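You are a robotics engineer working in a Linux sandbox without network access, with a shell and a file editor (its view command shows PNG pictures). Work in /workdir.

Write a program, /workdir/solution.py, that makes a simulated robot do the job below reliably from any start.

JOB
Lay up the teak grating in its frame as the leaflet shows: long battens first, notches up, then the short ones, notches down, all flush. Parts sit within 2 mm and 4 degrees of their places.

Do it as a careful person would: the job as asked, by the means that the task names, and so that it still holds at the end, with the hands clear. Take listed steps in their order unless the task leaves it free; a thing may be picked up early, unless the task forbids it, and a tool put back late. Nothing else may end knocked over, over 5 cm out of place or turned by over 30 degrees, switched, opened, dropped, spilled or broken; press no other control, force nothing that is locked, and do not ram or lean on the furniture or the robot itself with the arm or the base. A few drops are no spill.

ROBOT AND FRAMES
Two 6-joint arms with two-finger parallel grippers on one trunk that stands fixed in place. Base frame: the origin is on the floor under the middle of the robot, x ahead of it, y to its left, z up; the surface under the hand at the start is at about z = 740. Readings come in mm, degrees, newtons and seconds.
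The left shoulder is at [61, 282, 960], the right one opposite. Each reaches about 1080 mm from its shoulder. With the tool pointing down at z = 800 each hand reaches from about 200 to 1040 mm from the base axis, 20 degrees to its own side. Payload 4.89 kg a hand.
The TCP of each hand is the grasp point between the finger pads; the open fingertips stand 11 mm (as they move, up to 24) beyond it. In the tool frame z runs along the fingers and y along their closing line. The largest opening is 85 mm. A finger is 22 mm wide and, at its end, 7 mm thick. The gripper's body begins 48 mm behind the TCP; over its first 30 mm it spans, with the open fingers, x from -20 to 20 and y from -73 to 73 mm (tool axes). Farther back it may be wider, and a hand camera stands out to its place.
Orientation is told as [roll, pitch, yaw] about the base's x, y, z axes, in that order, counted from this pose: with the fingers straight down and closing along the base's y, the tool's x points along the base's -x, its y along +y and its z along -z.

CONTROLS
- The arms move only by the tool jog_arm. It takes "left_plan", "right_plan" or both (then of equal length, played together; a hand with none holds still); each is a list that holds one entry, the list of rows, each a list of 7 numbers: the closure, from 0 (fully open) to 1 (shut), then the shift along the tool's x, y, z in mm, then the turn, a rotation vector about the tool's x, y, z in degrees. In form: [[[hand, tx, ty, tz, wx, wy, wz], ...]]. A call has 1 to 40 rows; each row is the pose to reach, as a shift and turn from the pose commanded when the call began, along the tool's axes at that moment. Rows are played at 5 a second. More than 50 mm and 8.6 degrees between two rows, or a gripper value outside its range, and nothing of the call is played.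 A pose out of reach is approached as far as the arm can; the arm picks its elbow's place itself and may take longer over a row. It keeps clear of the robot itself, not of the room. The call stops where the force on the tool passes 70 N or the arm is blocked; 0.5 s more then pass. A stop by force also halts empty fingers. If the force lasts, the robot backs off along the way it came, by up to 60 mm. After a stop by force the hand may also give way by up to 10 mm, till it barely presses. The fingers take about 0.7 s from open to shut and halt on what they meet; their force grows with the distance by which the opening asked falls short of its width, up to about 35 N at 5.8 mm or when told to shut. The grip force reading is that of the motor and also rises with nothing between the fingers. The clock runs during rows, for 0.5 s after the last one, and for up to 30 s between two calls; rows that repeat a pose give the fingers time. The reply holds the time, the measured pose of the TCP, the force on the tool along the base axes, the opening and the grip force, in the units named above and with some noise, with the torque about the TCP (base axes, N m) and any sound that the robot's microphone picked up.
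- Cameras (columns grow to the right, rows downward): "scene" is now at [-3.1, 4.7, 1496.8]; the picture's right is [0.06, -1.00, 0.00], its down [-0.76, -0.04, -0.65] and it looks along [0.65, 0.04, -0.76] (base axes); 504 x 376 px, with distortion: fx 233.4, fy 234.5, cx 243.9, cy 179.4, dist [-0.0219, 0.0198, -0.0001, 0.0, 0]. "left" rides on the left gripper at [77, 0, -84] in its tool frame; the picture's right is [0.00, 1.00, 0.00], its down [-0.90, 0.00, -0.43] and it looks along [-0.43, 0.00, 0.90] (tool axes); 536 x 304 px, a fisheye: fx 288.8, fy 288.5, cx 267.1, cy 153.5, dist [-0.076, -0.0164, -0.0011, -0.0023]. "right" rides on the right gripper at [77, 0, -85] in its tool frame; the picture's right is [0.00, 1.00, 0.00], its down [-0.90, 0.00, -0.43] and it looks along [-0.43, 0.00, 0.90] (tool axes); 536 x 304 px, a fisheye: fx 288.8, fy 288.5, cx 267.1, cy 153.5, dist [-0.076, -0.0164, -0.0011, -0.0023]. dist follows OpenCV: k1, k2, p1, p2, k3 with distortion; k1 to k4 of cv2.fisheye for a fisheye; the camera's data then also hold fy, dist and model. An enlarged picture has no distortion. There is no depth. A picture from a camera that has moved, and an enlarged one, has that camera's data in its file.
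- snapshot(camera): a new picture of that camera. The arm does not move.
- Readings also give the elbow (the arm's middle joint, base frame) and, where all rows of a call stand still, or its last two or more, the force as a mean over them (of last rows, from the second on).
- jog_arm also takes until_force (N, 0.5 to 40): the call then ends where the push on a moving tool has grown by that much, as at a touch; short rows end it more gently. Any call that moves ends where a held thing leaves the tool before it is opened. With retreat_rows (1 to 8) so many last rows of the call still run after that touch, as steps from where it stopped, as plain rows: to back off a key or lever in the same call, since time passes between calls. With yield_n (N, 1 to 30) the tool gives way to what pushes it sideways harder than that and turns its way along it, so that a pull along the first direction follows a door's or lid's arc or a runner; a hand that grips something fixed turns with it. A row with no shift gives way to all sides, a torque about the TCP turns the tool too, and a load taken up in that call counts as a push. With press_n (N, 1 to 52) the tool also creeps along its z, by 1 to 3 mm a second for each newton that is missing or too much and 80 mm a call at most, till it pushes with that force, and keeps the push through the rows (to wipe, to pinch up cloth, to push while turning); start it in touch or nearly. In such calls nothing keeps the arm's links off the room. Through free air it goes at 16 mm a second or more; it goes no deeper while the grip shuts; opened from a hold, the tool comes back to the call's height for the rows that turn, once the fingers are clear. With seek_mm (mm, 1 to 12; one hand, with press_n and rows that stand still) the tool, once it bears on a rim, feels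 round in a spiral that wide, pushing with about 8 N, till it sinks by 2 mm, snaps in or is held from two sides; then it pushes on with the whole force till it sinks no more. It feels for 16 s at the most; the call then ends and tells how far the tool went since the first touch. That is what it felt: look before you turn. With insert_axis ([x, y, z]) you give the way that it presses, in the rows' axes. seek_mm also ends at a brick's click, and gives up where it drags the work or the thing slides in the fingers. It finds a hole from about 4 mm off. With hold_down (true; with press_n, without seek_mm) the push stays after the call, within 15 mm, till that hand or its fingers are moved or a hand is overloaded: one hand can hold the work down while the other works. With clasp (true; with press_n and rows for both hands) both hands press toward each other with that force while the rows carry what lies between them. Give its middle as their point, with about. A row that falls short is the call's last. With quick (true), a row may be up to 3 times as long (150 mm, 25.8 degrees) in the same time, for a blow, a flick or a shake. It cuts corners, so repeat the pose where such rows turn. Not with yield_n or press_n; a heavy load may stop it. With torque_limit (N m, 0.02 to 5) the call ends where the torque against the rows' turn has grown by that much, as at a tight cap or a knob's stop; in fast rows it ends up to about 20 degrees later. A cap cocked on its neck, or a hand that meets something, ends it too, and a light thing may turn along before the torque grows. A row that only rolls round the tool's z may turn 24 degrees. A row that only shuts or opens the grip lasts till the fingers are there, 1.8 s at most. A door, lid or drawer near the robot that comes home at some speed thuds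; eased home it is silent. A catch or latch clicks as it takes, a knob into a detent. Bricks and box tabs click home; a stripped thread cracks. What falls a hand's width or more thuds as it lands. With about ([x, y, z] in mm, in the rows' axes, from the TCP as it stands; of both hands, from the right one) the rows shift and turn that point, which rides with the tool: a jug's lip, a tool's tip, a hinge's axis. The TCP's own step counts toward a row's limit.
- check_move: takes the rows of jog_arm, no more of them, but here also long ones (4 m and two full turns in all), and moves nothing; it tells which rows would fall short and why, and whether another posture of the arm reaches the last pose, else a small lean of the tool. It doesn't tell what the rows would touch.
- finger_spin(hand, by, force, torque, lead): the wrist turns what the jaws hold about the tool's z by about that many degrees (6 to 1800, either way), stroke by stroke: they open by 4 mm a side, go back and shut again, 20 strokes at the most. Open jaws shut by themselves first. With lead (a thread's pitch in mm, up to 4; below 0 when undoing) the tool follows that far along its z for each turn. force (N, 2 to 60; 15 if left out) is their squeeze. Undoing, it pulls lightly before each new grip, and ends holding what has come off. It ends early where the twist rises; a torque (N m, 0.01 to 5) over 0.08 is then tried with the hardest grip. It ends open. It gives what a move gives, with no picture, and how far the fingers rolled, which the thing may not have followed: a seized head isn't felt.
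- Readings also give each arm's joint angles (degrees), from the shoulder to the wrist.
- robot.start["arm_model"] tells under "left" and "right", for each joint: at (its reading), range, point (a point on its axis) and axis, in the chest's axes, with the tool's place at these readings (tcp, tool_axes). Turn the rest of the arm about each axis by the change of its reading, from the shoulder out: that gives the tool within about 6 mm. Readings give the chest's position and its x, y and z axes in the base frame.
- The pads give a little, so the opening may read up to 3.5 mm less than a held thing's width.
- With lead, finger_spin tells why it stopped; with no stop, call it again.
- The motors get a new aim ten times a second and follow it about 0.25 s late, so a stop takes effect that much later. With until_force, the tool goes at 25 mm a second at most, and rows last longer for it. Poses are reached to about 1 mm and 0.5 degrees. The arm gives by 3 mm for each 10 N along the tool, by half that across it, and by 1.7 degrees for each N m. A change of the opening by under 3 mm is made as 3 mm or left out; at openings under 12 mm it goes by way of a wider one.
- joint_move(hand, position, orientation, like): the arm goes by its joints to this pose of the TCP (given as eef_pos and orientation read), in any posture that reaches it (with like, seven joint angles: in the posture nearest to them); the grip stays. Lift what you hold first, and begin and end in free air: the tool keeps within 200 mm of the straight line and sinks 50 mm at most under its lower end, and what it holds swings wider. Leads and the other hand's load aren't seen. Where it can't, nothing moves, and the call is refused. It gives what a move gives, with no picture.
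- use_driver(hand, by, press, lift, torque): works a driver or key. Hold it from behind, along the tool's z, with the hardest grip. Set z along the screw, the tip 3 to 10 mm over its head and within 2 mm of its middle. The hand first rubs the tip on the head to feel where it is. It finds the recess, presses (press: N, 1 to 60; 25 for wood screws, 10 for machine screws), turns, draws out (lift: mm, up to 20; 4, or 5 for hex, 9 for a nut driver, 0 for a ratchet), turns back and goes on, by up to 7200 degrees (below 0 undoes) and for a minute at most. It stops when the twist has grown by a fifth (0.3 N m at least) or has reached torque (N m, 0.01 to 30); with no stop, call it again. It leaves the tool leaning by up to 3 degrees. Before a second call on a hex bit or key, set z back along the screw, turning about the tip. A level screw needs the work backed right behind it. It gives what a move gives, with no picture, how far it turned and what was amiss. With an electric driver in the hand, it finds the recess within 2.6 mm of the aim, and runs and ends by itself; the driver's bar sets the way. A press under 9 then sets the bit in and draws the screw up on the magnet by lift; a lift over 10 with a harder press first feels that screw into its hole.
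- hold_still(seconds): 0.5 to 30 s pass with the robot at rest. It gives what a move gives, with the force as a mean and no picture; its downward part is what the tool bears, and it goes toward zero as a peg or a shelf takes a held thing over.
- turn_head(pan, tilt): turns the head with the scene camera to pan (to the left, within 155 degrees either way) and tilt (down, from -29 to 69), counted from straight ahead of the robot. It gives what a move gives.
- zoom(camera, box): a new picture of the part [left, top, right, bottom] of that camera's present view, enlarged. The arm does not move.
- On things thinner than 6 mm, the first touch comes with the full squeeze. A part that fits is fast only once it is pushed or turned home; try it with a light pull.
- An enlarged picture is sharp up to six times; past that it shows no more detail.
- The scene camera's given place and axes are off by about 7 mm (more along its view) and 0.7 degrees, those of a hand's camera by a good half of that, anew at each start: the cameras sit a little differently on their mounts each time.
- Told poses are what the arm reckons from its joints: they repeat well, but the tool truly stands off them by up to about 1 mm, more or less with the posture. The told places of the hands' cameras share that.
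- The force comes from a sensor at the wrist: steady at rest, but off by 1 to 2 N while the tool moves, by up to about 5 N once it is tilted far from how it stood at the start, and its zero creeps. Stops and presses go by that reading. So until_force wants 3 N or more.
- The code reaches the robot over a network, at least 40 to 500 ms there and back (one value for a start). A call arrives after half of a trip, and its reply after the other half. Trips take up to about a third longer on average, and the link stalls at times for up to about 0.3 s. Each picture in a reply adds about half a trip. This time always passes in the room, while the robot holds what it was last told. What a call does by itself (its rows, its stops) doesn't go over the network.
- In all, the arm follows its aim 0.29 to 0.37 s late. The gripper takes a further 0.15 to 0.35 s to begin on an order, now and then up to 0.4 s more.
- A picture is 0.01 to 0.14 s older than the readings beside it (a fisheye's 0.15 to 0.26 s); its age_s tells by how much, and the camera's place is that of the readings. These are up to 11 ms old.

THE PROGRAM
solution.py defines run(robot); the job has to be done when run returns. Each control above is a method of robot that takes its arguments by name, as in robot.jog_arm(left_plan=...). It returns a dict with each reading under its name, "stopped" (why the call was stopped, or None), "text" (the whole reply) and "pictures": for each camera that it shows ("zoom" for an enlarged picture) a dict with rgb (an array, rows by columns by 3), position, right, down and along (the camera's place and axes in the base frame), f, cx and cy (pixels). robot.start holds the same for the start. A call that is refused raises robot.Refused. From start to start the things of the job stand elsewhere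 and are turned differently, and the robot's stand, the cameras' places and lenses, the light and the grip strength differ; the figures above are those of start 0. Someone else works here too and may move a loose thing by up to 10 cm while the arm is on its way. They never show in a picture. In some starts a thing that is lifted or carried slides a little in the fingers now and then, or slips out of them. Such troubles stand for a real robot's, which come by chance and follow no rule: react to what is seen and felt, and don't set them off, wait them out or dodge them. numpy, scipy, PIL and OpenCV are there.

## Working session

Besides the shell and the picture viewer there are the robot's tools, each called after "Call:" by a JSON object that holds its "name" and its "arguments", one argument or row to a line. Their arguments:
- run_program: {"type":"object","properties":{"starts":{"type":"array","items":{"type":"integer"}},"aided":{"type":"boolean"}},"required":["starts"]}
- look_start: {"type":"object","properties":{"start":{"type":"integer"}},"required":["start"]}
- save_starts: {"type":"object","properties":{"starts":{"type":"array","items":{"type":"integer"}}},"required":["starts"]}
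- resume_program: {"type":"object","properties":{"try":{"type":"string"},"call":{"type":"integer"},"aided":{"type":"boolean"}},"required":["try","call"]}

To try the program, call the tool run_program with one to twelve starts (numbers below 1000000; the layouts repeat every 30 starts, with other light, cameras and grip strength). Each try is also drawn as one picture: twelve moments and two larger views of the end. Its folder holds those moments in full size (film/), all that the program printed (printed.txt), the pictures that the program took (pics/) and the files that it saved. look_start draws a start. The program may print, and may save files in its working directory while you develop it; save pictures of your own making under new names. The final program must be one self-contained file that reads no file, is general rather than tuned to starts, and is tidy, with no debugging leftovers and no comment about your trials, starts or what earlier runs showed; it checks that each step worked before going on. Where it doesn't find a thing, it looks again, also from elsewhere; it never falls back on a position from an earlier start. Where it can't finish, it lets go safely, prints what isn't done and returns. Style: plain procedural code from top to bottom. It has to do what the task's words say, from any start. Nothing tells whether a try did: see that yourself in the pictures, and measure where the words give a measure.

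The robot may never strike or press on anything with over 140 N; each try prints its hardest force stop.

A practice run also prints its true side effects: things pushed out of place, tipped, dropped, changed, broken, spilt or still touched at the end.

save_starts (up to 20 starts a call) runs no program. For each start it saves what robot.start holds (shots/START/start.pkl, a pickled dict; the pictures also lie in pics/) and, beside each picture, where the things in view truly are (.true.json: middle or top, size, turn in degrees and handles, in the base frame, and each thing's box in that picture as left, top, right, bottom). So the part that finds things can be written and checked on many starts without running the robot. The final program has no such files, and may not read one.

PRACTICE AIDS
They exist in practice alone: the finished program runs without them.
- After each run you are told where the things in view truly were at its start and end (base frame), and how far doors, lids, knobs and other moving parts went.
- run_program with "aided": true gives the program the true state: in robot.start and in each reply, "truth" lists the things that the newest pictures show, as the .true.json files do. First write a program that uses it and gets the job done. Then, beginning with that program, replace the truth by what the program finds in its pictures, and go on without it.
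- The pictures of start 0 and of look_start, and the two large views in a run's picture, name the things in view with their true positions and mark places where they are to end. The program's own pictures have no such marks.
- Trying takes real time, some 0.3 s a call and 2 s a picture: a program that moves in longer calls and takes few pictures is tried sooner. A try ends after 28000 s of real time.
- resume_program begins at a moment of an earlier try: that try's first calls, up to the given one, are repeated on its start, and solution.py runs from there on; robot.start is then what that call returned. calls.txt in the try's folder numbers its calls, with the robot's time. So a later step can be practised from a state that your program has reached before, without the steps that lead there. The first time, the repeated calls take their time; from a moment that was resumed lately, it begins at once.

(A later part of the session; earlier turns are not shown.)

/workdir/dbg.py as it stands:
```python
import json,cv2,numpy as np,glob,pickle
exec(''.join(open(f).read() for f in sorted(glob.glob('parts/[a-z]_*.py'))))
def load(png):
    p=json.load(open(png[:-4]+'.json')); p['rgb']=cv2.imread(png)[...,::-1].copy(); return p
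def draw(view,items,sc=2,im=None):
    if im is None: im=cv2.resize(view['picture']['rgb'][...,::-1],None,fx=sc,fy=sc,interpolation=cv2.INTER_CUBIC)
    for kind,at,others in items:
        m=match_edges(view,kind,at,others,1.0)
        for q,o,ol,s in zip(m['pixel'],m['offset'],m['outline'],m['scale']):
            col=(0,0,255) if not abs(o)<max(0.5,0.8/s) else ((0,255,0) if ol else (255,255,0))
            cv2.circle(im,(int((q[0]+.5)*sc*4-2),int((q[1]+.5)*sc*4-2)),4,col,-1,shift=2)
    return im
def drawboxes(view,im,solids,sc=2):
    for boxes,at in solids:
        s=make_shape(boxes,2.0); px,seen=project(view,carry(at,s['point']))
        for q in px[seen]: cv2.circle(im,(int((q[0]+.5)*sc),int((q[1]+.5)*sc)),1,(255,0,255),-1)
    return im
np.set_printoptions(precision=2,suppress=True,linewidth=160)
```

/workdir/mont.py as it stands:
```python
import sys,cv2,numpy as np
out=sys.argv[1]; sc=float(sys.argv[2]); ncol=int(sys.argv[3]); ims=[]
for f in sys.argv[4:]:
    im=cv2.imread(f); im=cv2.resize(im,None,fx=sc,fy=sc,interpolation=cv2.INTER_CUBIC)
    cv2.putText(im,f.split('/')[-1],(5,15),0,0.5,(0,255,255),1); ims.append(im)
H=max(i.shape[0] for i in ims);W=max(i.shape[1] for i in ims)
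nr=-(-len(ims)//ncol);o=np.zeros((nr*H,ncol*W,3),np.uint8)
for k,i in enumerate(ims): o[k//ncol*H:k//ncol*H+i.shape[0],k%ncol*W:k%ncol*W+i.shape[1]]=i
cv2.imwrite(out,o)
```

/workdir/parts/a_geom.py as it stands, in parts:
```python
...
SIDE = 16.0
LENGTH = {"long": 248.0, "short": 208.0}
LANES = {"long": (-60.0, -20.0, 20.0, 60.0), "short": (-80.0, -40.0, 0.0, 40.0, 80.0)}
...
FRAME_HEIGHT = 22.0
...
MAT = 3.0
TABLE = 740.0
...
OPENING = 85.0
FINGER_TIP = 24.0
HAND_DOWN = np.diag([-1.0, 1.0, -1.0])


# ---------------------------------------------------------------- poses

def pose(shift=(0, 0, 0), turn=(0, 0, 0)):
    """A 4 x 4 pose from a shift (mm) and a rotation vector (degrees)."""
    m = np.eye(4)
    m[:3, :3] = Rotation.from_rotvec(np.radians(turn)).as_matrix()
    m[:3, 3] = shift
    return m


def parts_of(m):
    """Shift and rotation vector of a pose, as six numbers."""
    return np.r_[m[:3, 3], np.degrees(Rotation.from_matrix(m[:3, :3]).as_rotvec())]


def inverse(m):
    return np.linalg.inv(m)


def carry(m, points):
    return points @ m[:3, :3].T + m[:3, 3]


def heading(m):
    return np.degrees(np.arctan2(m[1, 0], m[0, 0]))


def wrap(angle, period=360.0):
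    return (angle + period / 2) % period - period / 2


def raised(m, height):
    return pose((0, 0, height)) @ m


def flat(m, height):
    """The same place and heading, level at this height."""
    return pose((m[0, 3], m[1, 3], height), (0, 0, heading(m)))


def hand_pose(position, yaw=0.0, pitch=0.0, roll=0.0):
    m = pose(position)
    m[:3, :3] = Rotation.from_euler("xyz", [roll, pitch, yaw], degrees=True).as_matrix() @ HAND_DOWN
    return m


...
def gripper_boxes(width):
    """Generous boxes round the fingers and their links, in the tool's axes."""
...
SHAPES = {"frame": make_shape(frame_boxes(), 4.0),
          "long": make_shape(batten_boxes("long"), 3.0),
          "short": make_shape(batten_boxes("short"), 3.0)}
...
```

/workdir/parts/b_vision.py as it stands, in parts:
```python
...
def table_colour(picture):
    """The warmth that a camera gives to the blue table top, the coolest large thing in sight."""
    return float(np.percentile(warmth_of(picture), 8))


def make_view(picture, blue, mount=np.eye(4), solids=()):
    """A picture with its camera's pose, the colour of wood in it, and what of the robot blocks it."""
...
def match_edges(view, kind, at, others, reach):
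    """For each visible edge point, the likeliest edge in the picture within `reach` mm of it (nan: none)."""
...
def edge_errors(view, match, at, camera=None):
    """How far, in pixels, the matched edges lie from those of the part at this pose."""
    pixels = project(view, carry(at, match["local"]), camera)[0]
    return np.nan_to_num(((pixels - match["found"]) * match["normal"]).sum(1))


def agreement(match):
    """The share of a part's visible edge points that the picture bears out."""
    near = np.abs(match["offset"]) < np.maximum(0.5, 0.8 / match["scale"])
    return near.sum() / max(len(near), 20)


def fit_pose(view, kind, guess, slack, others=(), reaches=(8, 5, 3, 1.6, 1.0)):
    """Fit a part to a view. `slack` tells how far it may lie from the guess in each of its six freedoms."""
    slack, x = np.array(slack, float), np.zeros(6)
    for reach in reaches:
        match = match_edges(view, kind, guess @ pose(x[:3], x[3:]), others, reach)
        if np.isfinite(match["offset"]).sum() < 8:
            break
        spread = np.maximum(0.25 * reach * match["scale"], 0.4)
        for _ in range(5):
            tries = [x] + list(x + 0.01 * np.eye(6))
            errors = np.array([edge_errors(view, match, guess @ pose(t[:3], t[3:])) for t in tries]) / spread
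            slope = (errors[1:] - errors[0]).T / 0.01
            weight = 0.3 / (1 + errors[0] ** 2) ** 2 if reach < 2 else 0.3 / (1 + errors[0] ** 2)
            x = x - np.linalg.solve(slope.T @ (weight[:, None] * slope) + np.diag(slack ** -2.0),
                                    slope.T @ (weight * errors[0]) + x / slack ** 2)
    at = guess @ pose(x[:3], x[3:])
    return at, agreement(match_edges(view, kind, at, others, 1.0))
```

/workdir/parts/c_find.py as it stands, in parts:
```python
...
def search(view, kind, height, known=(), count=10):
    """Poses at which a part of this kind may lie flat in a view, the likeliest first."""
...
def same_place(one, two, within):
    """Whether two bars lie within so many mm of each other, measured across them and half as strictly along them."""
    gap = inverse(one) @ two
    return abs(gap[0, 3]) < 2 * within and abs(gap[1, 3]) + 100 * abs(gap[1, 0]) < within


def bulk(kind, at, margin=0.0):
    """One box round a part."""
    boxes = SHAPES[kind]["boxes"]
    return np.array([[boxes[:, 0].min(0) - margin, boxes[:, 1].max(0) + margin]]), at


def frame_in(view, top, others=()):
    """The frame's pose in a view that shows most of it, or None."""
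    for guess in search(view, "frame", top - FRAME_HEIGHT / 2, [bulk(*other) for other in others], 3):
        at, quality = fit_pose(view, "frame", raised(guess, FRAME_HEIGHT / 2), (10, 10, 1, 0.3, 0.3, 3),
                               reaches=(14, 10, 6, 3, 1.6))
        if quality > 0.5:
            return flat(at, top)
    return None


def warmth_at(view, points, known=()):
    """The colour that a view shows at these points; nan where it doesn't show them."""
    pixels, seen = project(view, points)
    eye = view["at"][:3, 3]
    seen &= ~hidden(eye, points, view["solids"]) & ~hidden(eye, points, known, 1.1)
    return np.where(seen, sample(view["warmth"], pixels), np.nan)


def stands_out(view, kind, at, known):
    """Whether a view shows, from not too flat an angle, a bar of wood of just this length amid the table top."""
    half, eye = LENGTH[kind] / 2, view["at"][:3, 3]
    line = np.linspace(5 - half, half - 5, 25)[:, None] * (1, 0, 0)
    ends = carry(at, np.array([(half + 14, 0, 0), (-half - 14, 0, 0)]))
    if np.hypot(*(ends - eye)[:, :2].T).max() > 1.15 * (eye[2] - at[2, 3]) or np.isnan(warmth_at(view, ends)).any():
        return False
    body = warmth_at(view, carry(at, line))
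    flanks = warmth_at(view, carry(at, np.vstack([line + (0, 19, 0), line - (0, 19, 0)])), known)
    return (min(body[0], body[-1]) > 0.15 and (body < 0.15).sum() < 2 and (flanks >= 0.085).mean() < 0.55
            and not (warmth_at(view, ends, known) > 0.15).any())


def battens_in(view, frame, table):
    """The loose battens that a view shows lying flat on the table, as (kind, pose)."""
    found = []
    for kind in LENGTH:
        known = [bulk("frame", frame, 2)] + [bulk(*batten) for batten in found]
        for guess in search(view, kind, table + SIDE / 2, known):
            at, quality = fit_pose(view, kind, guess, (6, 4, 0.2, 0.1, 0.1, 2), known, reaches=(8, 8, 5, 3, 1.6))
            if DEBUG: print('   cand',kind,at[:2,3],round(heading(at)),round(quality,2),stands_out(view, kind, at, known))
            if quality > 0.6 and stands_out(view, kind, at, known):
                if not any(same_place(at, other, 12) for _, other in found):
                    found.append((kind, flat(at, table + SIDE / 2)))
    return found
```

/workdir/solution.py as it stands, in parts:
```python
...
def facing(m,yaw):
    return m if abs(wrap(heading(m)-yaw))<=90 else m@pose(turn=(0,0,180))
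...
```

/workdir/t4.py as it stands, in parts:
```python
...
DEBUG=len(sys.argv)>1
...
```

```bash
cd /workdir && python t4.py 1 2 6 22 | grep -v "0\.[0-4][0-9]* False" ; python mont.py view/m1.png 1.6 2 shots/1/pics/*left.png shots/2/pics/*left.png shots/6/pics/*left.png shots/22/pics/*right.png
```

```text
   cand long [638.93 358.98] 90 0.58 True
   cand long [581.19 352.63] 80 0.62 True
   cand long [706.56 329.81] 75 0.6 True
   cand long [490.53 300.39] 107 0.95 False
   cand short [499.49 271.09] 107 0.9 False
   cand short [481.16 331.21] 107 0.93 False
1 left 1.1 visible 3 l4/-1 | frame [-4.77 -3.07 -0.4 ]
   cand long [ 666.06 -307.57] 173 0.5 False
   cand short [ 665.78 -306.5 ] 174 0.83 True
   cand short [ 599.11 -497.41] 17 0.95 True
   cand short [ 598.04 -384.78] 7 0.92 False
   cand short [ 623.62 -381.5 ] 7 0.59 False
   cand short [ 560.52 -179.07] 173 0.84 False
   cand short [ 535.97 -242.15] 172 0.89 False
1 right 0.9 visible 2 s1/-0 s2/-0 | frame [-2.45  2.42  0.07]
   cand long [644.25 321.73] 93 0.71 True
   cand long [538.55 308.08] 71 0.77 True
   cand long [691.42 312.67] 87 0.71 True
   cand long [622.21 116.77] 4 0.56 True
   cand long [740.89 312.76] 85 0.67 True
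   cand long [459.44  29.23] 90 0.66 False
   cand long [459.41  86.5 ] 90 0.5 False
   cand long [458.23 460.34] 91 0.62 False
   cand short [ 610.21 -186.35] -2 0.85 False
   cand short [620.23 116.81] 4 0.77 True
   cand short [459.45  37.52] 90 0.73 False
   cand short [458.29 121.74] 91 0.55 False
   cand short [ 722.43 -262.15] 2 0.81 False
   cand short [457.1  357.87] 90 0.52 False
   cand short [ 459.87 -155.96] 90 0.92 False
   cand short [458.79   1.81] 91 0.68 False
2 left 1.2 visible 3 l8/0 l8/-0 l8/0 l8/-1 s318/7!!! | frame [0.99 8.31 0.53]
   cand long [ 722.8  -276.43] 2 0.65 False
   cand long [ 727.04 -382.75] 6 0.51 False
   cand long [ 652.08 -325.03] 176 0.64 False
   cand short [ 657.34 -325.47] 176 1.0 True
   cand short [ 724.04 -382.72] 6 0.82 True
   cand short [ 722.65 -276.47] 2 0.98 True
   cand short [ 603.23 -197.82] 178 0.91 True
   cand short [ 703.94 -514.48] 61 0.86 True
   cand short [ 570.06 -605.99] 5 0.23 True
   cand short [451.2   31.98] 90 0.52 False
   cand short [451.64 -61.98] 90 0.61 False
2 right 1.1 visible 5 s4/-0 s3/-0 s3/0 s6/1 s3/1 | frame [-5.55  3.47  0.61]
   cand long [646.85 389.94] 86 0.66 True
   cand long [584.08 355.5 ] 85 0.58 True
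   cand long [519.25 412.1 ] 85 0.92 True
   cand long [724.67 405.18] 93 0.77 True
   cand short [585.33 371.66] 85 0.52 False
6 left 0.9 visible 4 l1/-0 l1/-0 l2/-0 | frame [ 0.84 -0.   -0.04]
   cand long [ 568.15 -431.35] 72 0.51 False
   cand long [ 608.02 -248.59] 1 0.67 False
   cand long [ 526.18 -148.42] 1 0.78 False
   cand short [ 602.47 -319.8 ] 1 0.87 True
   cand short [ 587.67 -248.65] 1 1.0 True
   cand short [ 562.14 -448.62] 72 0.83 False
   cand short [ 558.52 -147.83] 1 0.88 False
   cand short [ 575.12 -408.82] 72 0.61 False
   cand short [ 551.73 -207.33] 176 0.89 False
   cand short [ 575.28 -408.4 ] 72 0.62 False
6 right 1.3 visible 3 s3/0 s2/0 | frame [-2.27  0.77 -0.04]
   cand long [602.92 410.24] 81 0.84 True
   cand long [676.15 448.85] 98 0.89 True
   cand long [505.82 583.38] 90 0.56 False
   cand long [505.08 245.42] 90 0.67 False
   cand long [753.99 416.4 ] 87 0.54 False
   cand long [505.02  31.14] 90 0.71 False
   cand long [505.07 171.42] 90 0.7 False
   cand long [505.17 339.85] 90 0.51 False
   cand short [753.2  403.96] 87 0.62 False
   cand short [822.21 432.74] 94 0.64 False
   cand short [504.88 258.82] 90 0.89 False
   cand short [505.2  369.36] 90 0.69 False
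   cand short [505.08 314.6 ] 90 0.72 False
   cand short [504.97 272.27] 90 0.85 False
   cand short [505.28 421.58] 90 0.57 False
   cand short [505.92 623.46] 90 0.63 False
   cand short [504.72 207.44] 90 0.87 False
22 left 1.2 visible 2 l2/-0 l2/-0 | frame [ 0.12 -2.84 -0.21]
   cand long [ 758.22 -112.4 ] 8 0.67 False
   cand long [ 668.02 -422.77] 128 0.77 False
   cand long [ 684.32 -171.52] 1 0.62 False
   cand long [711.94 -34.83] 0 0.82 True
   cand long [508.45  79.32] 90 0.72 False
   cand long [ 507.81 -133.86] 90 0.78 False
   cand long [508.49 159.22] 90 0.77 False
   cand long [508.21  -3.96] 90 0.74 False
   cand short [ 683.27 -171.28] 1 0.97 True
   cand short [ 755.87 -112.58] 8 0.97 True
   cand short [ 768.87 -221.21] 5 0.75 True
   cand short [ 655.91 -407.26] 128 0.99 True
   cand short [ 710.66 -285.35] 0 0.79 True
   cand short [ 507.87 -418.26] 90 0.76 False
   cand short [ 507.32 -169.16] 90 0.9 False
   cand short [507.75  73.53] 90 0.8 False
   cand short [507.43 -95.62] 90 0.85 False
   cand short [507.59  16.55] 90 0.78 False
22 right 1.3 visible 5 l459/-81!!! s8/-1 s9/-0 s9/-1 s8/0 s9/-0 | frame [ 2.29 -6.35 -0.05]
```

View /workdir/view/m1.png

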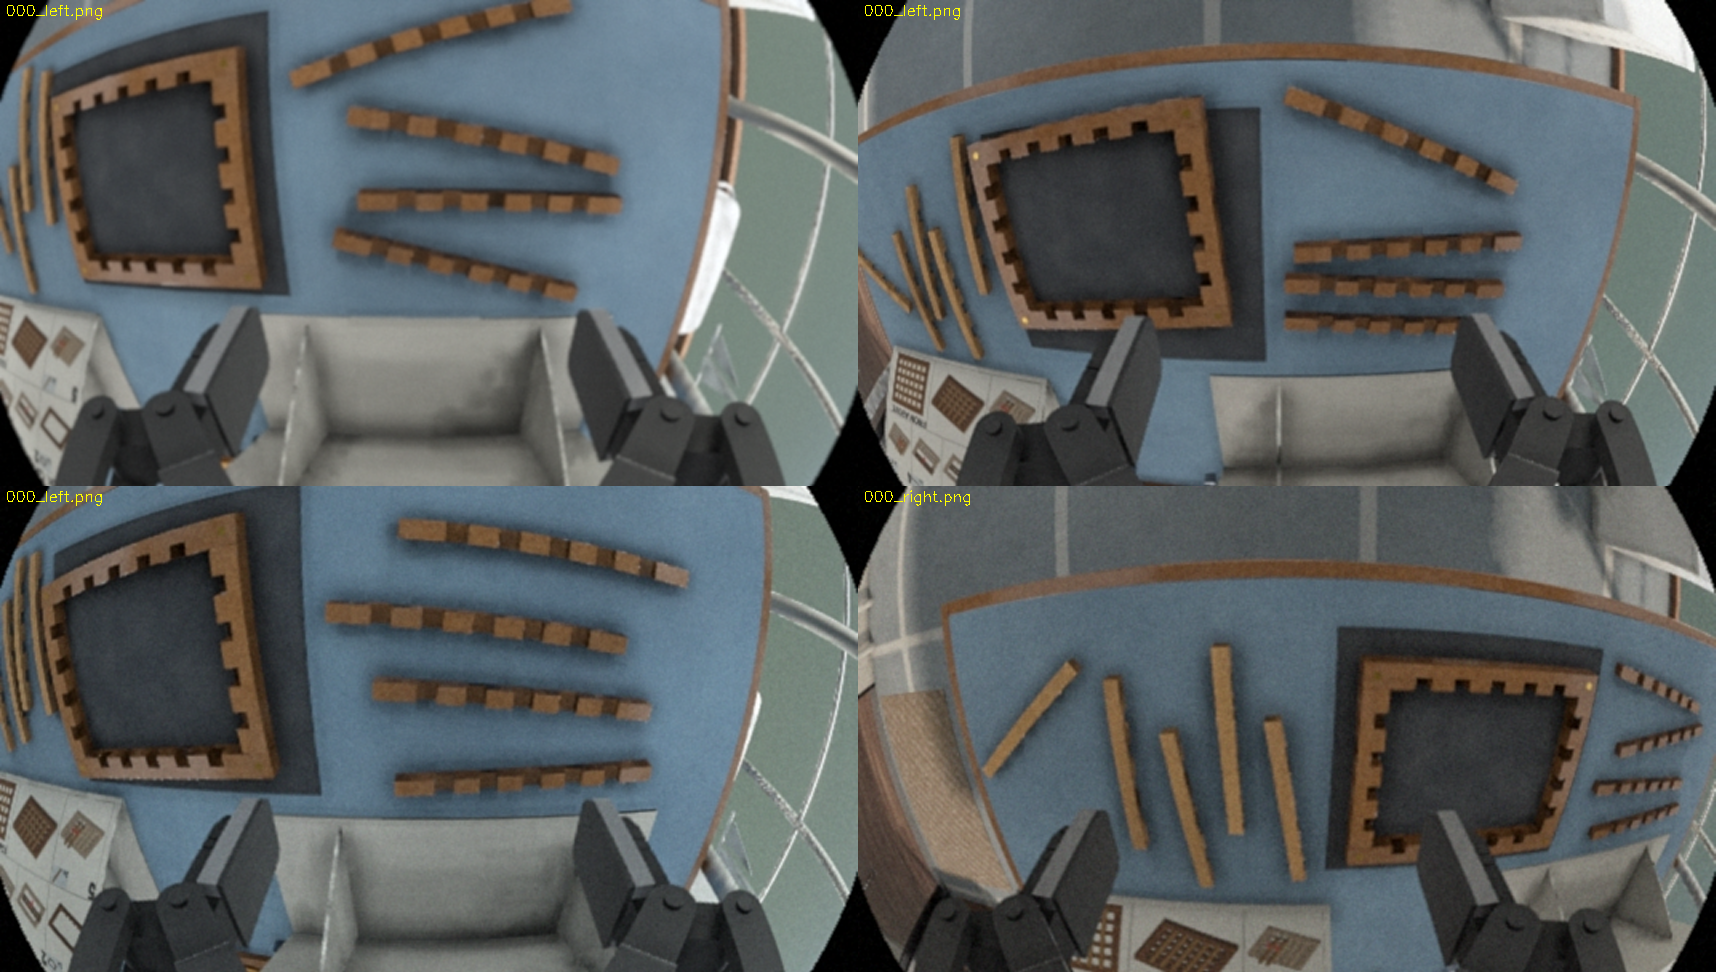

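```bash
cd /workdir && python - <<'E'
s=open('parts/c_find.py').read()
s=s.replace('''    body = warmth_at(view, carry(at, line))
''','''    body = warmth_at(view, carry(at, line), known)
''').replace('''(min(body[0], body[-1]) > 0.15 and (body''','''((body[[0, -1]] > 0.15).all() and (body''')
s=s.replace('''[bulk("frame", frame, 2)]''','''[bulk("frame", frame, 4)]''').replace("quality > 0.6 and stands_out","quality > 0.45 and stands_out")
s=s.replace("            if DEBUG: print('   cand',kind,at[:2,3],round(heading(at)),round(quality,2),stands_out(view, kind, at, known))\n","")
old=s[s.index('def frame_in'):s.index('def warmth_at')]
new='''def solids_of(parts, at):
    """The boxes of parts, given as (kind, pose), that ride in a frame at this pose."""
    return [(SHAPES[kind]["boxes"], at @ place) for kind, place in parts]


def frame_in(view, top, laid=(), yaw=-45.0):
    """The pose of the frame, headed near `yaw`, in a view that shows most of it; or None."""
    for guess in search(view, "frame", top - FRAME_HEIGHT / 2, count=3):
        guess = facing(flat(guess, top), yaw)
        at, quality = fit_pose(view, "frame", guess, (10, 10, 1, 0.3, 0.3, 3), solids_of(laid, guess),
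                               reaches=(14, 10, 6, 3, 1.6))
        print("   frame_in", at[:2, 3], round(heading(at), 1), round(quality, 2))  #D
        if quality > 0.5:
            return flat(at, top)
    return None


'''
s=s.replace(old,new)
open('parts/c_find.py','w').write(s)
s=open('parts/a_geom.py').read()
s=s.replace('''def hand_pose(''','''def facing(m, yaw):
    """A part's pose, or the same end for end, whichever heads nearer to this yaw."""
    return m if abs(wrap(heading(m) - yaw)) <= 90 else m @ pose(turn=(0, 0, 180))


def hand_pose(''')
s=s.replace('''HAND_DOWN = np.diag([-1.0, 1.0, -1.0])
''','''HAND_DOWN = np.diag([-1.0, 1.0, -1.0])
SIDE_OF = {"left": 1.0, "right": -1.0}
OTHER = {"left": "right", "right": "left"}

# How battens are held, in mm: the opening before the grip, how far from the middle, and how deep.
STRADDLE = 22.0
OFFSETS = {"long": (60.0, 100.0, 20.0), "short": (40.0, 80.0, 20.0)}
DEPTH = {"long": 13.0, "short": 7.5}
''')
open('parts/a_geom.py','w').write(s)
s=open('parts/b_vision.py').read()
s=s.replace('''.sum() < 8:
            break''','''.sum() < 8:
            continue''')
open('parts/b_vision.py','w').write(s)
E
cat > parts/d_motion.py <<'E'


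# ---------------------------------------------------------------- moving and looking

def told_pose(reply, hand):
    roll, pitch, yaw = reply[hand + "_orientation"]
    return hand_pose(reply[hand + "_eef_pos"], yaw, pitch, roll)


def angles_of(m):
    return Rotation.from_matrix(m[:3, :3] @ HAND_DOWN).as_euler("xyz", degrees=True)


def play(job, hand, poses, **options):
    """Play one call of poses, keep track of the pose that the hand then aims at, and tell if it ran through."""
    arm = job[hand]
    closure = float(np.clip(1 - arm["opening"] / OPENING, 0, 1))
    rows = [[closure] + parts_of(inverse(arm["aim"]) @ m).tolist() for m in poses]
    reply = job["reply"] = job["robot"].jog_arm(**{hand + "_plan": [rows]}, **options)
    arm["at"] = told_pose(reply, hand)
    miss = parts_of(inverse(poses[-1]) @ arm["at"])
    if reply["stopped"] or "press_n" in options or np.abs(miss[:3]).max() > 3 or np.abs(miss[3:]).max() > 2:
        arm["aim"] = arm["at"]
    else:
        arm["aim"] = poses[-1] @ pose(0.2 * miss[:3], 0.2 * miss[3:])
    if reply["stopped"] or ("press_n" not in options and np.abs(miss).max() > 5): print("   !!", hand, round(reply["time"]), arm["at"][:3, 3], miss, reply["stopped"], reply["text"][-150:] if "until_force" not in options else "")  #D
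    return not reply["stopped"]


def move(job, hand, *goals, step=40.0, **options):
    """Go through the goals on straight lines, `step` mm a row. Tells whether nothing stopped the hand."""
    poses, last = [], job[hand]["aim"]
    for goal in goals:
        a, b = (np.r_[m[:3, 3], angles_of(m)] for m in (last, goal))
        count = int(np.ceil(max(np.linalg.norm((b - a)[:3]) / step, np.linalg.norm((b - a)[3:]) / 8) - 0.01))
        for x in np.linspace(a, b, count + 1)[1:]:
            poses.append(hand_pose(x[:3], x[5], x[4], x[3]))
        last = goal
    poses.append(last)
    return all(play(job, hand, poses[first:first + 20], **options) for first in range(0, len(poses), 20))


def travel(job, hand, goal):
    """Take an empty hand to a pose, over everything that lies on the table."""
    height = job[hand]["top"] + 55
    start = job[hand]["aim"]
    return move(job, hand, *(raised(m, max(0, height - m[2, 3])) for m in (start, goal)), goal)


def grip(job, hand, opening):
    job[hand]["opening"] = opening
    play(job, hand, [job[hand]["aim"]] * 4)


def holding(job, hand):
    return job[hand]["opening"] == 0 and SIDE - 4 < job["reply"][hand + "_width"] < SIDE + 2.5


def press(job, hand, force):
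    """Push down with the fingertips or what they hold, till the force stands."""
    play(job, hand, [job[hand]["aim"]] * 9, press_n=force)


def look(job, hand):
    """A picture from a hand at rest."""
    arm = job[hand]
    picture = job["robot"].snapshot(camera=hand)["pictures"][hand]
    fingers = (gripper_boxes(job["reply"][hand + "_width"]), arm["at"])
    return make_view(picture, arm["blue"], arm["mount"], [fingers])


def standpoint(job, hand, ahead, aside, height):
    """A pose of the hand so far ahead of the frame's middle, to the hand's own side of it, and above it."""
    return hand_pose(job["frame"][:3, 3] + (ahead, SIDE_OF[hand] * aside, height))


def park(job, hand):
    goal = standpoint(job, hand, -110, 400, 280)
    if np.linalg.norm(goal[:3, 3] - job[hand]["at"][:3, 3]) > 100:
        travel(job, hand, goal)


# ---------------------------------------------------------------- finding the frame and the battens

def spot_frame(job):
    """Find the frame roughly with the scene camera, turning the head where need be."""
    robot = job["robot"]
    picture = robot.start["pictures"]["scene"]
    blue = table_colour(picture)
    for pan, tilt in ((0, 52), (20, 52), (-20, 52), (0, 42), (0, 62)):
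        job["frame"] = frame_in(make_view(picture, blue), TABLE + MAT + FRAME_HEIGHT)
        if job["frame"] is not None:
            return True
        robot.turn_head(pan=pan, tilt=tilt)
        picture = robot.snapshot(camera="scene")["pictures"]["scene"]
    return False


def find_frame(job, hand, aside=0):
    """Find the frame with an empty hand, from one standpoint after another round its last place."""
    for ahead, more in ((-70, 0), (20, 0), (-170, 0), (-70, 130), (-70, -60)):
        travel(job, hand, standpoint(job, hand, ahead, aside + more, 310))
        at = frame_in(look(job, hand), job[hand]["top"], job["laid"], heading(job["frame"]))
        if at is not None:
            job["frame"] = at
            return True
    return False


def calibrate(job, hand):
    """Feel the height of the mat in the empty frame, then find from four sides how the camera sits on the hand."""
    arm, frame = job[hand], job["frame"]
    arm["opening"] = 0.0
    travel(job, hand, standpoint(job, hand, 0, 0, FINGER_TIP + 8))
    move(job, hand, standpoint(job, hand, 0, 0, -12), step=3, until_force=4)
    top = arm["at"][2, 3] - FINGER_TIP + FRAME_HEIGHT
    arm["opening"] = STRADDLE
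    move(job, hand, standpoint(job, hand, 0, 0, 60))
    views = []
    for aside, yaw in ((0, 75), (100, 0), (-100, 0), (0, -75)):
        move(job, hand, hand_pose(frame[:3, 3] + (0, aside, 140), yaw))
        views.append(look(job, hand))
    fits = [fit_pose(view, "frame", frame, (20, 20, 8, 1, 1, 4), reaches=(14, 10, 6, 3, 1.6, 1))[0] for view in views]
    matches = [match_edges(view, "frame", at, (), 1.0) for view, at in zip(views, fits)]
    print(hand, "calibration views", [round(agreement(m), 2) for m in matches], round(top, 2))  #D
    if min(agreement(match) for match in matches) < 0.5 or abs(top - frame[2, 3]) > 12:
        return False

    def errors(x):
        at, mount = pose((x[6], x[7], top), (0, 0, x[8])), pose(x[:3], x[3:6])
        return [edge_errors(view, match, at, view["told"] @ mount) for view, match in zip(views, matches)]

    guess = np.r_[np.zeros(6), fits[0][:2, 3], heading(fits[0])]
    x = least_squares(lambda x: np.concatenate(errors(x)), guess, loss="soft_l1").x
    print(hand, "mount", x, [round(np.percentile(np.abs(e), 75), 2) for e in errors(x)])  #D
    if max(np.percentile(np.abs(error), 75) for error in errors(x)) > 1.5:
        return False
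    arm["mount"], arm["top"] = pose(x[:3], x[3:6]), top
    job["frame"] = pose((x[6], x[7], top), (0, 0, x[8]))
    return True


def survey(job, kind):
    """Note the loose battens, from one standpoint after another till one of this kind shows."""
    job["loose"] = []
    first = "left" if kind == "long" else "right"
    for hand in (first, OTHER[first]):
        park(job, OTHER[hand])
        job[hand]["opening"] = STRADDLE
        for number, (ahead, aside) in enumerate(((50, 340), (-90, 340), (-190, 340), (-40, 480), (-150, 150), (40, 150))):
            travel(job, hand, standpoint(job, hand, ahead, aside, 350))
            view, top = look(job, hand), job[hand]["top"]
            frame = frame_in(view, top, job["laid"], heading(job["frame"]))
            if frame is not None and not same_place(frame, job["frame"], 3):
                job["frame"] = frame
            for batten in battens_in(view, job["frame"], top - FRAME_HEIGHT - MAT):
                job["loose"] = [old for old in job["loose"] if not same_place(batten[1], old[1], 12)] + [batten]
            print(" survey", hand, number, [(k, *np.round(at[:2, 3]).astype(int).tolist(), round(heading(at))) for k, at in job["loose"]])  #D
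            if number > 0 and any(batten[0] == kind for batten in job["loose"]):
                return True
    return False
E
cat > parts/e_job.py <<'E'


# ---------------------------------------------------------------- taking a batten

def hold_at(kind, offset):
    """A batten's pose in the tool's axes, held this far from its middle toward the camera."""
    return inverse(hand_pose((-offset, 0, SIDE / 2 - DEPTH[kind] + FINGER_TIP)))


def finger_spots(tool):
    """Points, level with the tops of lying battens, where the open fingers come down."""
    spots = [(x, side * (STRADDLE / 2 + y), FINGER_TIP - 10) for x in (-11, 0, 11) for y in (1, 4, 8) for side in (-1, 1)]
    return carry(tool, np.array(spots))


def room_for_fingers(tool, solids):
    spots, room = finger_spots(tool), 100.0
    for boxes, at in solids:
        outside = np.maximum(np.abs(carry(inverse(at), spots)[:, :2]) - boxes[0, 1, :2], 0)
        room = min(room, np.hypot(*outside.T).min())
    return room


def choose_grasp(job, kind):
    """The loose batten of this kind that is easiest to take, as (its number, hand, pose, hold)."""
    options = []
    for number, (its_kind, batten) in enumerate(job["loose"]):
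        around = [bulk("frame", job["frame"])] + [bulk(*other) for n, other in enumerate(job["loose"]) if n != number]
        hand = "left" if batten[1, 3] > job["frame"][1, 3] else "right"
        for at in (batten, batten @ pose(turn=(0, 0, 180))):
            for rank, offset in enumerate(OFFSETS[kind] if its_kind == kind and abs(heading(at)) < 125 else ()):
                tool = at @ inverse(hold_at(kind, offset))
                failures = sum(np.linalg.norm(tool[:2, 3] - spot) < 12 for spot in job["failed"])
                cost = (5 * max(0, 5 - room_for_fingers(tool, around)) + 8 * rank + 10 * failures
                        + abs(heading(at) + 30 * SIDE_OF[hand]) / 40 + np.linalg.norm((at - job["frame"])[:2, 3]) / 100)
                options.append((cost, number, hand, at, hold_at(kind, offset)))
    return min(options, key=lambda option: option[0])[1:] if options else None


def close_on(job, hand, tool):
    """Come down round a batten with care and grip it. Tells whether it is between the fingers."""
    move(job, hand, raised(tool, 22))
    move(job, hand, tool, step=5, until_force=8)
    if job[hand]["at"][2, 3] - tool[2, 3] < 4:
        grip(job, hand, 0.0)
        if holding(job, hand):
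            return True
        grip(job, hand, STRADDLE + 8)
    move(job, hand, raised(job[hand]["aim"], 45))
    return False


def fetch(job, kind):
    """Take a loose batten of this kind. Gives the hand, or None if that didn't work."""
    if choose_grasp(job, kind) is None and not survey(job, kind):
        return None
    number, hand, batten, hold = choose_grasp(job, kind)
    arm = job[hand]
    job["loose"].pop(number)
    around = [bulk("frame", job["frame"])] + [bulk(*other) for other in job["loose"]]
    park(job, OTHER[hand])
    arm["opening"] = STRADDLE
    travel(job, hand, raised(batten @ inverse(hold), 45))
    view = look(job, hand)
    guess = batten  #D
    batten, quality = fit_pose(view, kind, batten, (5, 5, 0.2, 0.1, 0.1, 2), around)
    batten = flat(batten, arm["top"] - FRAME_HEIGHT - MAT + SIDE / 2)
    tool = batten @ inverse(hold)
    half = LENGTH[kind] / 2
    inner, outer = warmth_at(view, carry(batten, np.array([(2 - half, 0, 8), (-2 - half, 0, 8)])))
    clear = not (warmth_at(view, finger_spots(tool)) > 0.15).any()
    print(kind, hand, round(job["reply"]["time"]), "seen", batten[:2, 3], round(heading(batten), 1), "from guess", parts_of(inverse(guess) @ batten)[[0, 1, 5]], "q", round(quality, 2), "end", round(inner, 2), round(outer, 2), clear, "offset", round(-hold[0, 3]))  #D
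    if quality > 0.55 and clear and not inner < 0.15 and not outer > 0.15 and close_on(job, hand, tool):
        arm["hold"], arm["source"] = hold, batten
        return hand
    job["failed"].append(tool[:2, 3])
    job["loose"] = []
    return None


# ---------------------------------------------------------------- laying a batten

def bring(job, hand, goal):
    """Carry the held batten low over the table to above a pose, turning it about its middle clear of the back."""
    arm = job[hand]
    height = arm["top"] + SIDE / 2 + 20
    start, goal = flat(arm["aim"] @ arm["hold"], height), flat(goal, height)
    ways = [start, goal]
    if abs(heading(goal) - heading(start)) > 30:
        back = min(start[0, 3], goal[0, 3], job["frame"][0, 3])
        turns = np.linspace(heading(start), heading(goal), 7)
        sides = np.linspace(start[1, 3], goal[1, 3], 7)
        ways[1:1] = [pose((back, side, height), (0, 0, turn)) for side, turn in zip(sides, turns)]
    ways = [way @ inverse(arm["hold"]) for way in ways]
    return move(job, hand, ways[0], step=15) and move(job, hand, *ways[1:]) and holding(job, hand)


def put_down(job, hand):
    """Lay the held batten back where it came from."""
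    arm = job[hand]
    if holding(job, hand) and bring(job, hand, arm["source"]):
        move(job, hand, raised(arm["source"] @ inverse(arm["hold"]), -1), step=4, until_force=4)
    grip(job, hand, STRADDLE + 8)
    move(job, hand, raised(arm["aim"], 50))
    job["loose"] = []


def cross_edges(view, kind, at, others):
    """The share of a batten's edges across its top, at the end and the notches, that a view bears out."""
    match = match_edges(view, kind, at, others, 1.0)
    across = (np.abs(match["local"][:, 1]) < 7) & (match["local"][:, 2] > 7.9)
    return (np.abs(match["offset"][across]) < 0.7).sum() / max(across.sum(), 1), across.sum()


def sight(job, hand, kind):
    """See in one picture how the batten sits in the fingers and where the frame is. Tells which of them showed."""
    arm, view = job[hand], look(job, hand)
    frame = flat(job["frame"], arm["top"])
    below = solids_of(job["laid"] + [("frame", np.eye(4))], frame)
    guess = arm["at"] @ arm["hold"]
    batten, held = fit_pose(view, kind, guess, (3, 1, 2, 0.5, 2, 1.5), below, reaches=(2, 2, 1.6, 1))
    at, quality = fit_pose(view, "frame", frame, (3, 3, 1, 0.3, 0.3, 1),
                           solids_of(job["laid"], frame) + [(SHAPES[kind]["boxes"], batten)], reaches=(5, 3, 1.6, 1))
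    ends = cross_edges(view, kind, batten, below)
    print("  in hand", parts_of(inverse(guess) @ batten), round(held, 2), ends, "frame", parts_of(inverse(frame) @ at), round(quality, 2))  #D
    held = held > 0.55 and ends[0] > 0.5
    if held:
        arm["hold"] = inverse(arm["at"]) @ batten
    if quality > 0.55:
        job["frame"] = flat(at, arm["top"])
    return held, at if quality > 0.55 else None


def insert(job, hand, kind, goal, sway):
    """Feel the far end into its pocket, then the near end, and push the batten down. Gives its height over its seat."""
    arm = job[hand]

    def tool(near, far, along=0.0, across=0.0):
        tilt = np.degrees((near - far) / LENGTH[kind])
        return goal @ pose((along, across, (near + far) / 2), (0, tilt, 0)) @ inverse(arm["hold"])

    def height():
        return arm["at"][2, 3] - tool(0, 0)[2, 3]

    def show(tag):  #D
        r = job["reply"]; R = goal[:3, :3].T  #D
        print(f"  {tag:6s}", parts_of(inverse(goal) @ arm["at"] @ arm["hold"]), "F", np.round(R @ r[hand + "_wrist_force"], 1), "T", R @ r[hand + "_wrist_torque"], r[hand + "_width"])  #D

    sweep = [tool(21, 17 - 4 * min(1, share + 0.25), -1, 1.5 * sway * np.sin(2 * np.pi * share))
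             for share in np.linspace(0, 1, 17)[1:]]
    if not play(job, hand, [tool(25, 19, -1)] * 2 + sweep + [tool(21, 11.5, -1)]):
        return height()
    show("far")  #D
    for near, radius in ((17, 0.8 * sway), (15, 1.2 * sway)):
        circle = [tool(near - 3 * min(1, share + 0.25), 11.5, radius * np.cos(2 * np.pi * share),
                       radius * np.sin(2 * np.pi * share)) for share in np.linspace(0, 1, 13)[1:]]
        if not play(job, hand, circle + [tool(near - 5, 11)] * 3):
            return height()
        show("near")  #D
        if job["reply"][hand + "_wrist_force"][2] < 2:
            break
    press(job, hand, 9)
    show("press")  #D
    for radius in (0.8 * sway, 1.3 * sway):
        if height() > 1.2 and holding(job, hand):
            middle = raised(tool(0, 0), height())
            circle = [middle @ pose((radius * np.sin(a), radius * np.cos(a), 0)) for a in np.linspace(0, 2 * np.pi, 11)]
            play(job, hand, circle + [middle], press_n=14)
            show("wiggle")  #D
    return height()


def press_home(job, hand, kind, goal):
    """Press on both ends of a batten in the frame. Gives how far each stands over the frame's top."""
    arm, heights = job[hand], []
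    for end in (1, -1):
        spot = flat(goal, arm["top"]) @ hand_pose((end * (LENGTH[kind] / 2 - 24), 0, FINGER_TIP))
        move(job, hand, raised(arm["aim"], spot[2, 3] + 22 - arm["aim"][2, 3]), step=15)
        arm["opening"] = 0.0
        move(job, hand, raised(spot, 22), raised(spot, 19))
        press(job, hand, 18)
        heights.append(arm["at"][2, 3] - spot[2, 3])
    move(job, hand, raised(arm["aim"], 40))
    print("  pressed", np.array(heights), job["reply"][hand + "_width"])  #D
    return heights


def lay(job, kind, place):
    """Take one batten and lay it in its place in the frame. Tells whether it sits flush."""
    hand = fetch(job, kind)
    if hand is None:
        return False
    arm = job[hand]
    for sway in (1.0, 1.0, 1.4, 1.8, 1.0, 1.4):
        goal = facing(flat(job["frame"], arm["top"]) @ place, -45 * SIDE_OF[hand])
        if not (bring(job, hand, goal) and move(job, hand, raised(goal, 24) @ inverse(arm["hold"]), step=10)):
            break
        held, frame = sight(job, hand, kind)
        if not held:
            break
        if frame is None:
            if not bring(job, hand, arm["source"]):
                break
            find_frame(job, OTHER[hand], 150)
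            park(job, OTHER[hand])
            continue
        goal = facing(frame @ place, -45 * SIDE_OF[hand])
        height = insert(job, hand, kind, goal, sway)
        if not holding(job, hand):
            break
        if height < (2.0 if kind == "long" else 9.0):
            grip(job, hand, STRADDLE)
            heights = press_home(job, hand, kind, goal)
            if max(heights) > 1.3:
                heights = press_home(job, hand, kind, goal)
            return True
    put_down(job, hand)
    return False


# ---------------------------------------------------------------- the job

def prepare(job):
    """Find the frame and get both hands' measures on it."""
    if not spot_frame(job):
        return False
    for hand in ("right", "left"):
        park(job, OTHER[hand])
        if not any(find_frame(job, hand) and calibrate(job, hand) for _ in range(3)):
            return False
    return True


def run(robot):
    np.set_printoptions(precision=2, suppress=True, linewidth=200)  #D
    job = {"robot": robot, "reply": robot.start, "frame": None, "laid": [], "loose": [], "failed": []}
    for hand in SIDE_OF:
        at = told_pose(robot.start, hand)
        job[hand] = {"aim": at, "at": at, "opening": STRADDLE, "mount": np.eye(4), "top": TABLE + MAT + FRAME_HEIGHT,
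                     "blue": table_colour(robot.start["pictures"][hand])}
    places = [("long", pose((0, lane, -SIDE / 2))) for lane in LANES["long"]]
    places += [("short", pose((lane, 0, -SIDE / 2), (0, 0, 90))) for lane in LANES["short"]]
    if prepare(job):
        for kind, place in places:
            if not any(lay(job, kind, place) for _ in range(4)):
                print("Not done:", kind)
                break
            job["laid"].append((kind, place))
    for hand in SIDE_OF:
        park(job, hand)
E
cat > build.py <<'E'
import glob,sys,re
src=''.join(open(f).read() for f in sorted(glob.glob('parts/[a-z]_*.py')))
if len(sys.argv)>1 and sys.argv[1]=='final':
    src=''.join(l for l in src.splitlines(True) if not l.rstrip().endswith('#D'))
    src=re.sub(r'\n\n\n+(    )',r'\n\n\1',src)
elif len(sys.argv)>1:
    src+=open(sys.argv[1]).read()
open('solution.py','w').write(src)
compile(src,'solution.py','exec')
print(len(src.splitlines()),'lines')
E
python build.py; python t4.py | grep -v frame_in | grep -c '!!!'
```

```text
824 lines
1
```

Call:
{"name": "run_program", "arguments": {
  "starts": [12,35]
}}

```text
start 12: the program ran to its end; ended at 459 s after 214 calls; force stops 0; side effects: none; picture: runs/008_start12/film.png
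truly, at the start (base frame, mm): grating frame middle [655.0, 0.0, 754.0], turned -90.0 degrees; long batten middle [535.0, 418.0, 748.0], turned 68.0 degrees; long batten middle [634.0, 343.0, 748.0], turned -81.0 degrees; long batten middle [747.0, 367.0, 748.0], turned -89.0 degrees; long batten middle [794.0, 338.0, 748.0], turned -88.0 degrees; short batten middle [599.0, -196.0, 748.0], turned -4.0 degrees; short batten middle [658.0, -267.0, 748.0], turned -1.0 degrees; short batten middle [716.0, -313.0, 748.0], turned 174.0 degrees; short batten middle [705.0, -385.0, 748.0], turned -12.0 degrees; short batten middle [626.0, -510.0, 748.0], turned -44.0 degrees; leaflet middle [944.0, -382.0, 873.0], turned -92.0 degrees; leaflet middle [921.0, 300.0, 873.0], turned 90.0 degrees
truly, at the end (base frame, mm): grating frame middle [656.0, 0.0, 754.0], turned -89.0 degrees; long batten middle [716.0, 0.0, 757.0], turned 91.0 degrees; long batten middle [596.0, 0.0, 757.0], turned -89.0 degrees; long batten middle [676.0, 0.0, 757.0], turned -89.0 degrees; long batten middle [636.0, 0.0, 757.0], turned -89.0 degrees; short batten middle [601.0, -193.0, 748.0], turned -1.0 degrees; short batten middle [658.0, -267.0, 748.0], turned -1.0 degrees; short batten middle [716.0, -313.0, 748.0], turned 174.0 degrees; short batten middle [705.0, -385.0, 748.0], turned -12.0 degrees; short batten middle [626.0, -510.0, 748.0], turned -44.0 degrees; leaflet middle [944.0, -382.0, 873.0], turned -92.0 degrees
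 right 337 seen [ 600.49 -196.79] -4.3 from guess [ 1.51  0.54 -0.01] q 0.97 end 0.29 0.14 True offset 40
  in hand [-0.09 -0.45  0.21 -0.02  0.19 -0.17] 0.87 (np.float64(0.0), np.int64(0)) frame [ 0.37  0.07  0.1  -0.02  0.07 -0.2 ] 0.82
   !! right 357 [ 560.4 -193.5  773.5] [ 0.23  0.29 -2.2   0.1  -0.7   0.02] stopped in row 13 (right hand): the force on the tool changed by as much as was asked; the commanded pose now lies on the row's line, as far along as the tool got 
   frame_in [656.35 -23.87] -89.6 0.49
   frame_in [656.07  -0.55] -89.6 0.79
 survey right 0 [('short', 715, -314, 174)]
   frame_in [656.2   -0.91] -89.5 0.8
 survey right 1 [('short', 599, -197, 175), ('short', 626, -511, 136), ('short', 716, -315, 174)]
short right 373 seen [ 600.12 -197.01] -4.5 from guess [1.21 0.48 0.05] q 1.0 end 0.29 0.1 True offset 40
  in hand [ 0.42 -0.39  0.11 -0.    0.25 -0.02] 0.94 (np.float64(0.0), np.int64(0)) frame [ 0.07 -0.37 -0.17 -0.06  0.04  0.05] 0.76
   !! right 393 [ 559.6 -193.8  772.7] [ 0.65 -0.01 -1.4   0.   -0.6   0.17] stopped in row 13 (right hand): the force on the tool changed by as much as was asked; the commanded pose now lies on the row's line, as far along as the tool got 
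   frame_in [655.94  -0.74] -89.6 0.81
 survey right 0 [('short', 715, -314, 174), ('short', 706, -387, 168)]
   frame_in [656.47  -0.69] -89.5 0.78
 survey right 1 [('short', 706, -387, 168), ('short', 599, -198, 175), ('short', 626, -511, 136), ('short', 717, -315, 174)]
short right 409 seen [ 600.58 -197.65] -4.9 from guess [1.81 0.27 0.06] q 0.97 end 0.29 0.15 True offset 40
   !! right 416 [ 560.7 -194.5  817.2] [ 0.1  -0.23  0.1   0.1  -0.   -0.06] stopped in row 4 (right hand): the held thing left the tool; the commanded pose is now the measured one .0001, 0.0, 1.0]]
head pan, tilt: [-2.6, 44.1]
stopped in row 4 (right hand): the held thing left the tool; the commanded pose is now the measured one
   frame_in [656.7  -24.02] -89.6 0.47
   frame_in [656.44  -0.79] -89.5 0.78
 survey right 0 [('short', 716, -314, 174), ('short', 706, -387, 168)]
   frame_in [656.24  -0.91] -89.4 0.81
 survey right 1 [('short', 706, -387, 168), ('short', 600, -193, -1), ('short', 625, -511, 136), ('short', 716, -315, 174)]
short right 432 seen [ 601.67 -192.91] -1.2 from guess [1.72 0.24 0.03] q 0.97 end 0.3 0.13 True offset 40
  in hand [ 0.06 -0.3  -0.12 -0.02  0.32 -0.12] 0.91 (np.float64(0.0), np.int64(0)) frame [-0.23  0.38 -0.07 -0.07  0.06 -0.02] 0.82
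Not done: short

start 35: the program ran to its end; ended at 555 s after 233 calls; force stops 0; side effects: none; picture: runs/008_start35/film.png
truly, at the start (base frame, mm): grating frame middle [637.0, 162.0, 754.0], turned 176.0 degrees; long batten middle [583.0, 522.0, 748.0], turned -93.0 degrees; long batten middle [630.0, 495.0, 748.0], turned -95.0 degrees; long batten middle [683.0, 456.0, 748.0], turned -89.0 degrees; long batten middle [777.0, 558.0, 748.0], turned 82.0 degrees; short batten middle [585.0, -54.0, 748.0], turned -9.0 degrees; short batten middle [597.0, -112.0, 748.0], turned 4.0 degrees; short batten middle [626.0, -163.0, 748.0], turned -1.0 degrees; short batten middle [671.0, -210.0, 748.0], turned 4.0 degrees; short batten middle [646.0, -342.0, 748.0], turned 127.0 degrees; leaflet middle [921.0, 450.0, 873.0], turned 90.0 degrees
truly, at the end (base frame, mm): grating frame middle [652.0, 116.0, 754.0], turned 177.0 degrees; long batten middle [653.0, 136.0, 757.0], turned -3.0 degrees; long batten middle [651.0, 96.0, 757.0], turned -3.0 degrees; long batten middle [649.0, 56.0, 757.0], turned -3.0 degrees; long batten middle [656.0, 176.0, 757.0], turned 177.0 degrees; short batten middle [572.0, 121.0, 757.0], turned 87.0 degrees; short batten middle [612.0, 118.0, 757.0], turned 87.0 degrees; short batten middle [652.0, 116.0, 757.0], turned 87.0 degrees; short batten middle [692.0, 114.0, 757.0], turned 87.0 degrees; short batten middle [732.0, 112.0, 757.0], turned -93.0 degrees; leaflet middle [922.0, -233.0, 873.0], turned -83.0 degrees
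49.5]
   !! right 444 [655.7 196.2 800.9] [-0.19 -0.07  9.8  -0.2  -0.1  -0.  ] None  z of: [220.0, -120.0]
chest position: [-0.1, -0.1, 960.0]
chest axes: [[1.0, 0.0, 0.0], [0.0, 1.0, 0.0], [0.0, 0.0, 1.0]]
head pan, tilt: [6.2, 49.5]
   !! right 451 [647.6  35.1 820.8] [ 0.14 -0.78  7.6  -0.1   0.1  -0.  ] None  [230.0, -110.0]
chest position: [0.0, -0.1, 960.0]
chest axes: [[1.0, 0.0, -0.0001], [0.0, 1.0, 0.0], [0.0001, 0.0, 1.0]]
head pan, tilt: [6.2, 49.5]
  pressed [-0.2 -0.3] 0.0
short right 454 seen [ 671.05 -209.61] 4.4 from guess [-0.45  0.7  -0.07] q 1.0 end 0.28 0.12 True offset 40
  in hand [ 0.81  0.18  0.01 -0.05  1.14 -0.21] 0.92 (np.float64(1.0), np.int64(5)) frame [ 0.72  0.3  -0.12  0.13  0.33 -0.07] 0.82
  far    [-0.32  0.46 16.63 -0.09  2.58  0.21] F [ 0.2 -0.3  0.2] T [0.06 0.   0.01] 16.1
  near   [-0.14  0.12 11.77  0.12  0.27 -0.28] F [0.1 0.3 0.4] T [ 0.03 -0.01  0.02] 16.1
  press  [ 0.08  0.29  0.1   0.02  0.38 -0.18] F [-0.7  1.6  8.3] T [0.04 0.1  0.02] 16.1
   !! right 493 [697.2 193.6 800.1] [ 0.46  0.39 10.6  -0.1  -0.   -0.  ] None  z of: [220.0, -120.0]
chest position: [-0.1, -0.1, 960.0]
chest axes: [[1.0, 0.0, 0.0], [0.0, 1.0, 0.0], [0.0, 0.0, 1.0]]
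head pan, tilt: [6.2, 49.5]
   !! right 499 [687.6  33.2 819.7] [ 0.43  0.52  8.9  -0.3   0.1  -0.  ] None  [230.0, -110.0]
chest position: [0.0, -0.1, 960.0]
chest axes: [[1.0, 0.0, -0.0001], [0.0, 1.0, 0.0], [0.0001, 0.0, 1.0]]
head pan, tilt: [6.2, 49.5]
  pressed [-0.1 -0.1] 0.0
short right 504 seen [ 646.06 -341.72] -53.1 from guess [-1.08  0.28  0.03] q 0.99 end 0.28 0.11 True offset 40
  in hand [-0.16 -0.   -0.13 -0.02  0.62 -0.32] 0.88 (np.float64(1.0), np.int64(5)) frame [-0.54 -0.2  -0.46  0.38 -0.    0.11] 0.79
  far    [-0.99 -0.22 15.86  0.08  2.7  -0.11] F [ 0.2 -0.4 -0. ] T [ 0.04  0.01 -0.  ] 16.1
  near   [ 0.37 -0.13 11.98  0.09  0.2  -0.01] F [-0.3  0.8  0. ] T [-0.    0.05 -0.16] 16.1
  press  [ 0.35 -0.1   0.81 -0.01  0.29  0.09] F [-0.8  2.1  7.8] T [ 0.07  0.18 -0.12] 16.1
   !! right 545 [736.  190.8 800.1] [ 0.01  0.22 10.6  -0.2   0.   -0.  ] None  z of: [220.0, -120.0]
chest position: [-0.1, -0.1, 960.0]
chest axes: [[1.0, 0.0, 0.0], [0.0, 1.0, 0.0], [0.0, 0.0, 1.0]]
head pan, tilt: [6.2, 49.5]
   !! right 552 [727.9  31.4 819.8] [ 0.29 -0.22  8.7  -0.1   0.   -0.  ] None  [230.0, -110.0]
chest position: [0.0, -0.1, 960.0]
chest axes: [[1.0, 0.0, -0.0001], [0.0, 1.0, 0.0], [0.0001, 0.0, 1.0]]
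head pan, tilt: [6.2, 49.5]
  pressed [-0.2 -0.2] 0.0
```

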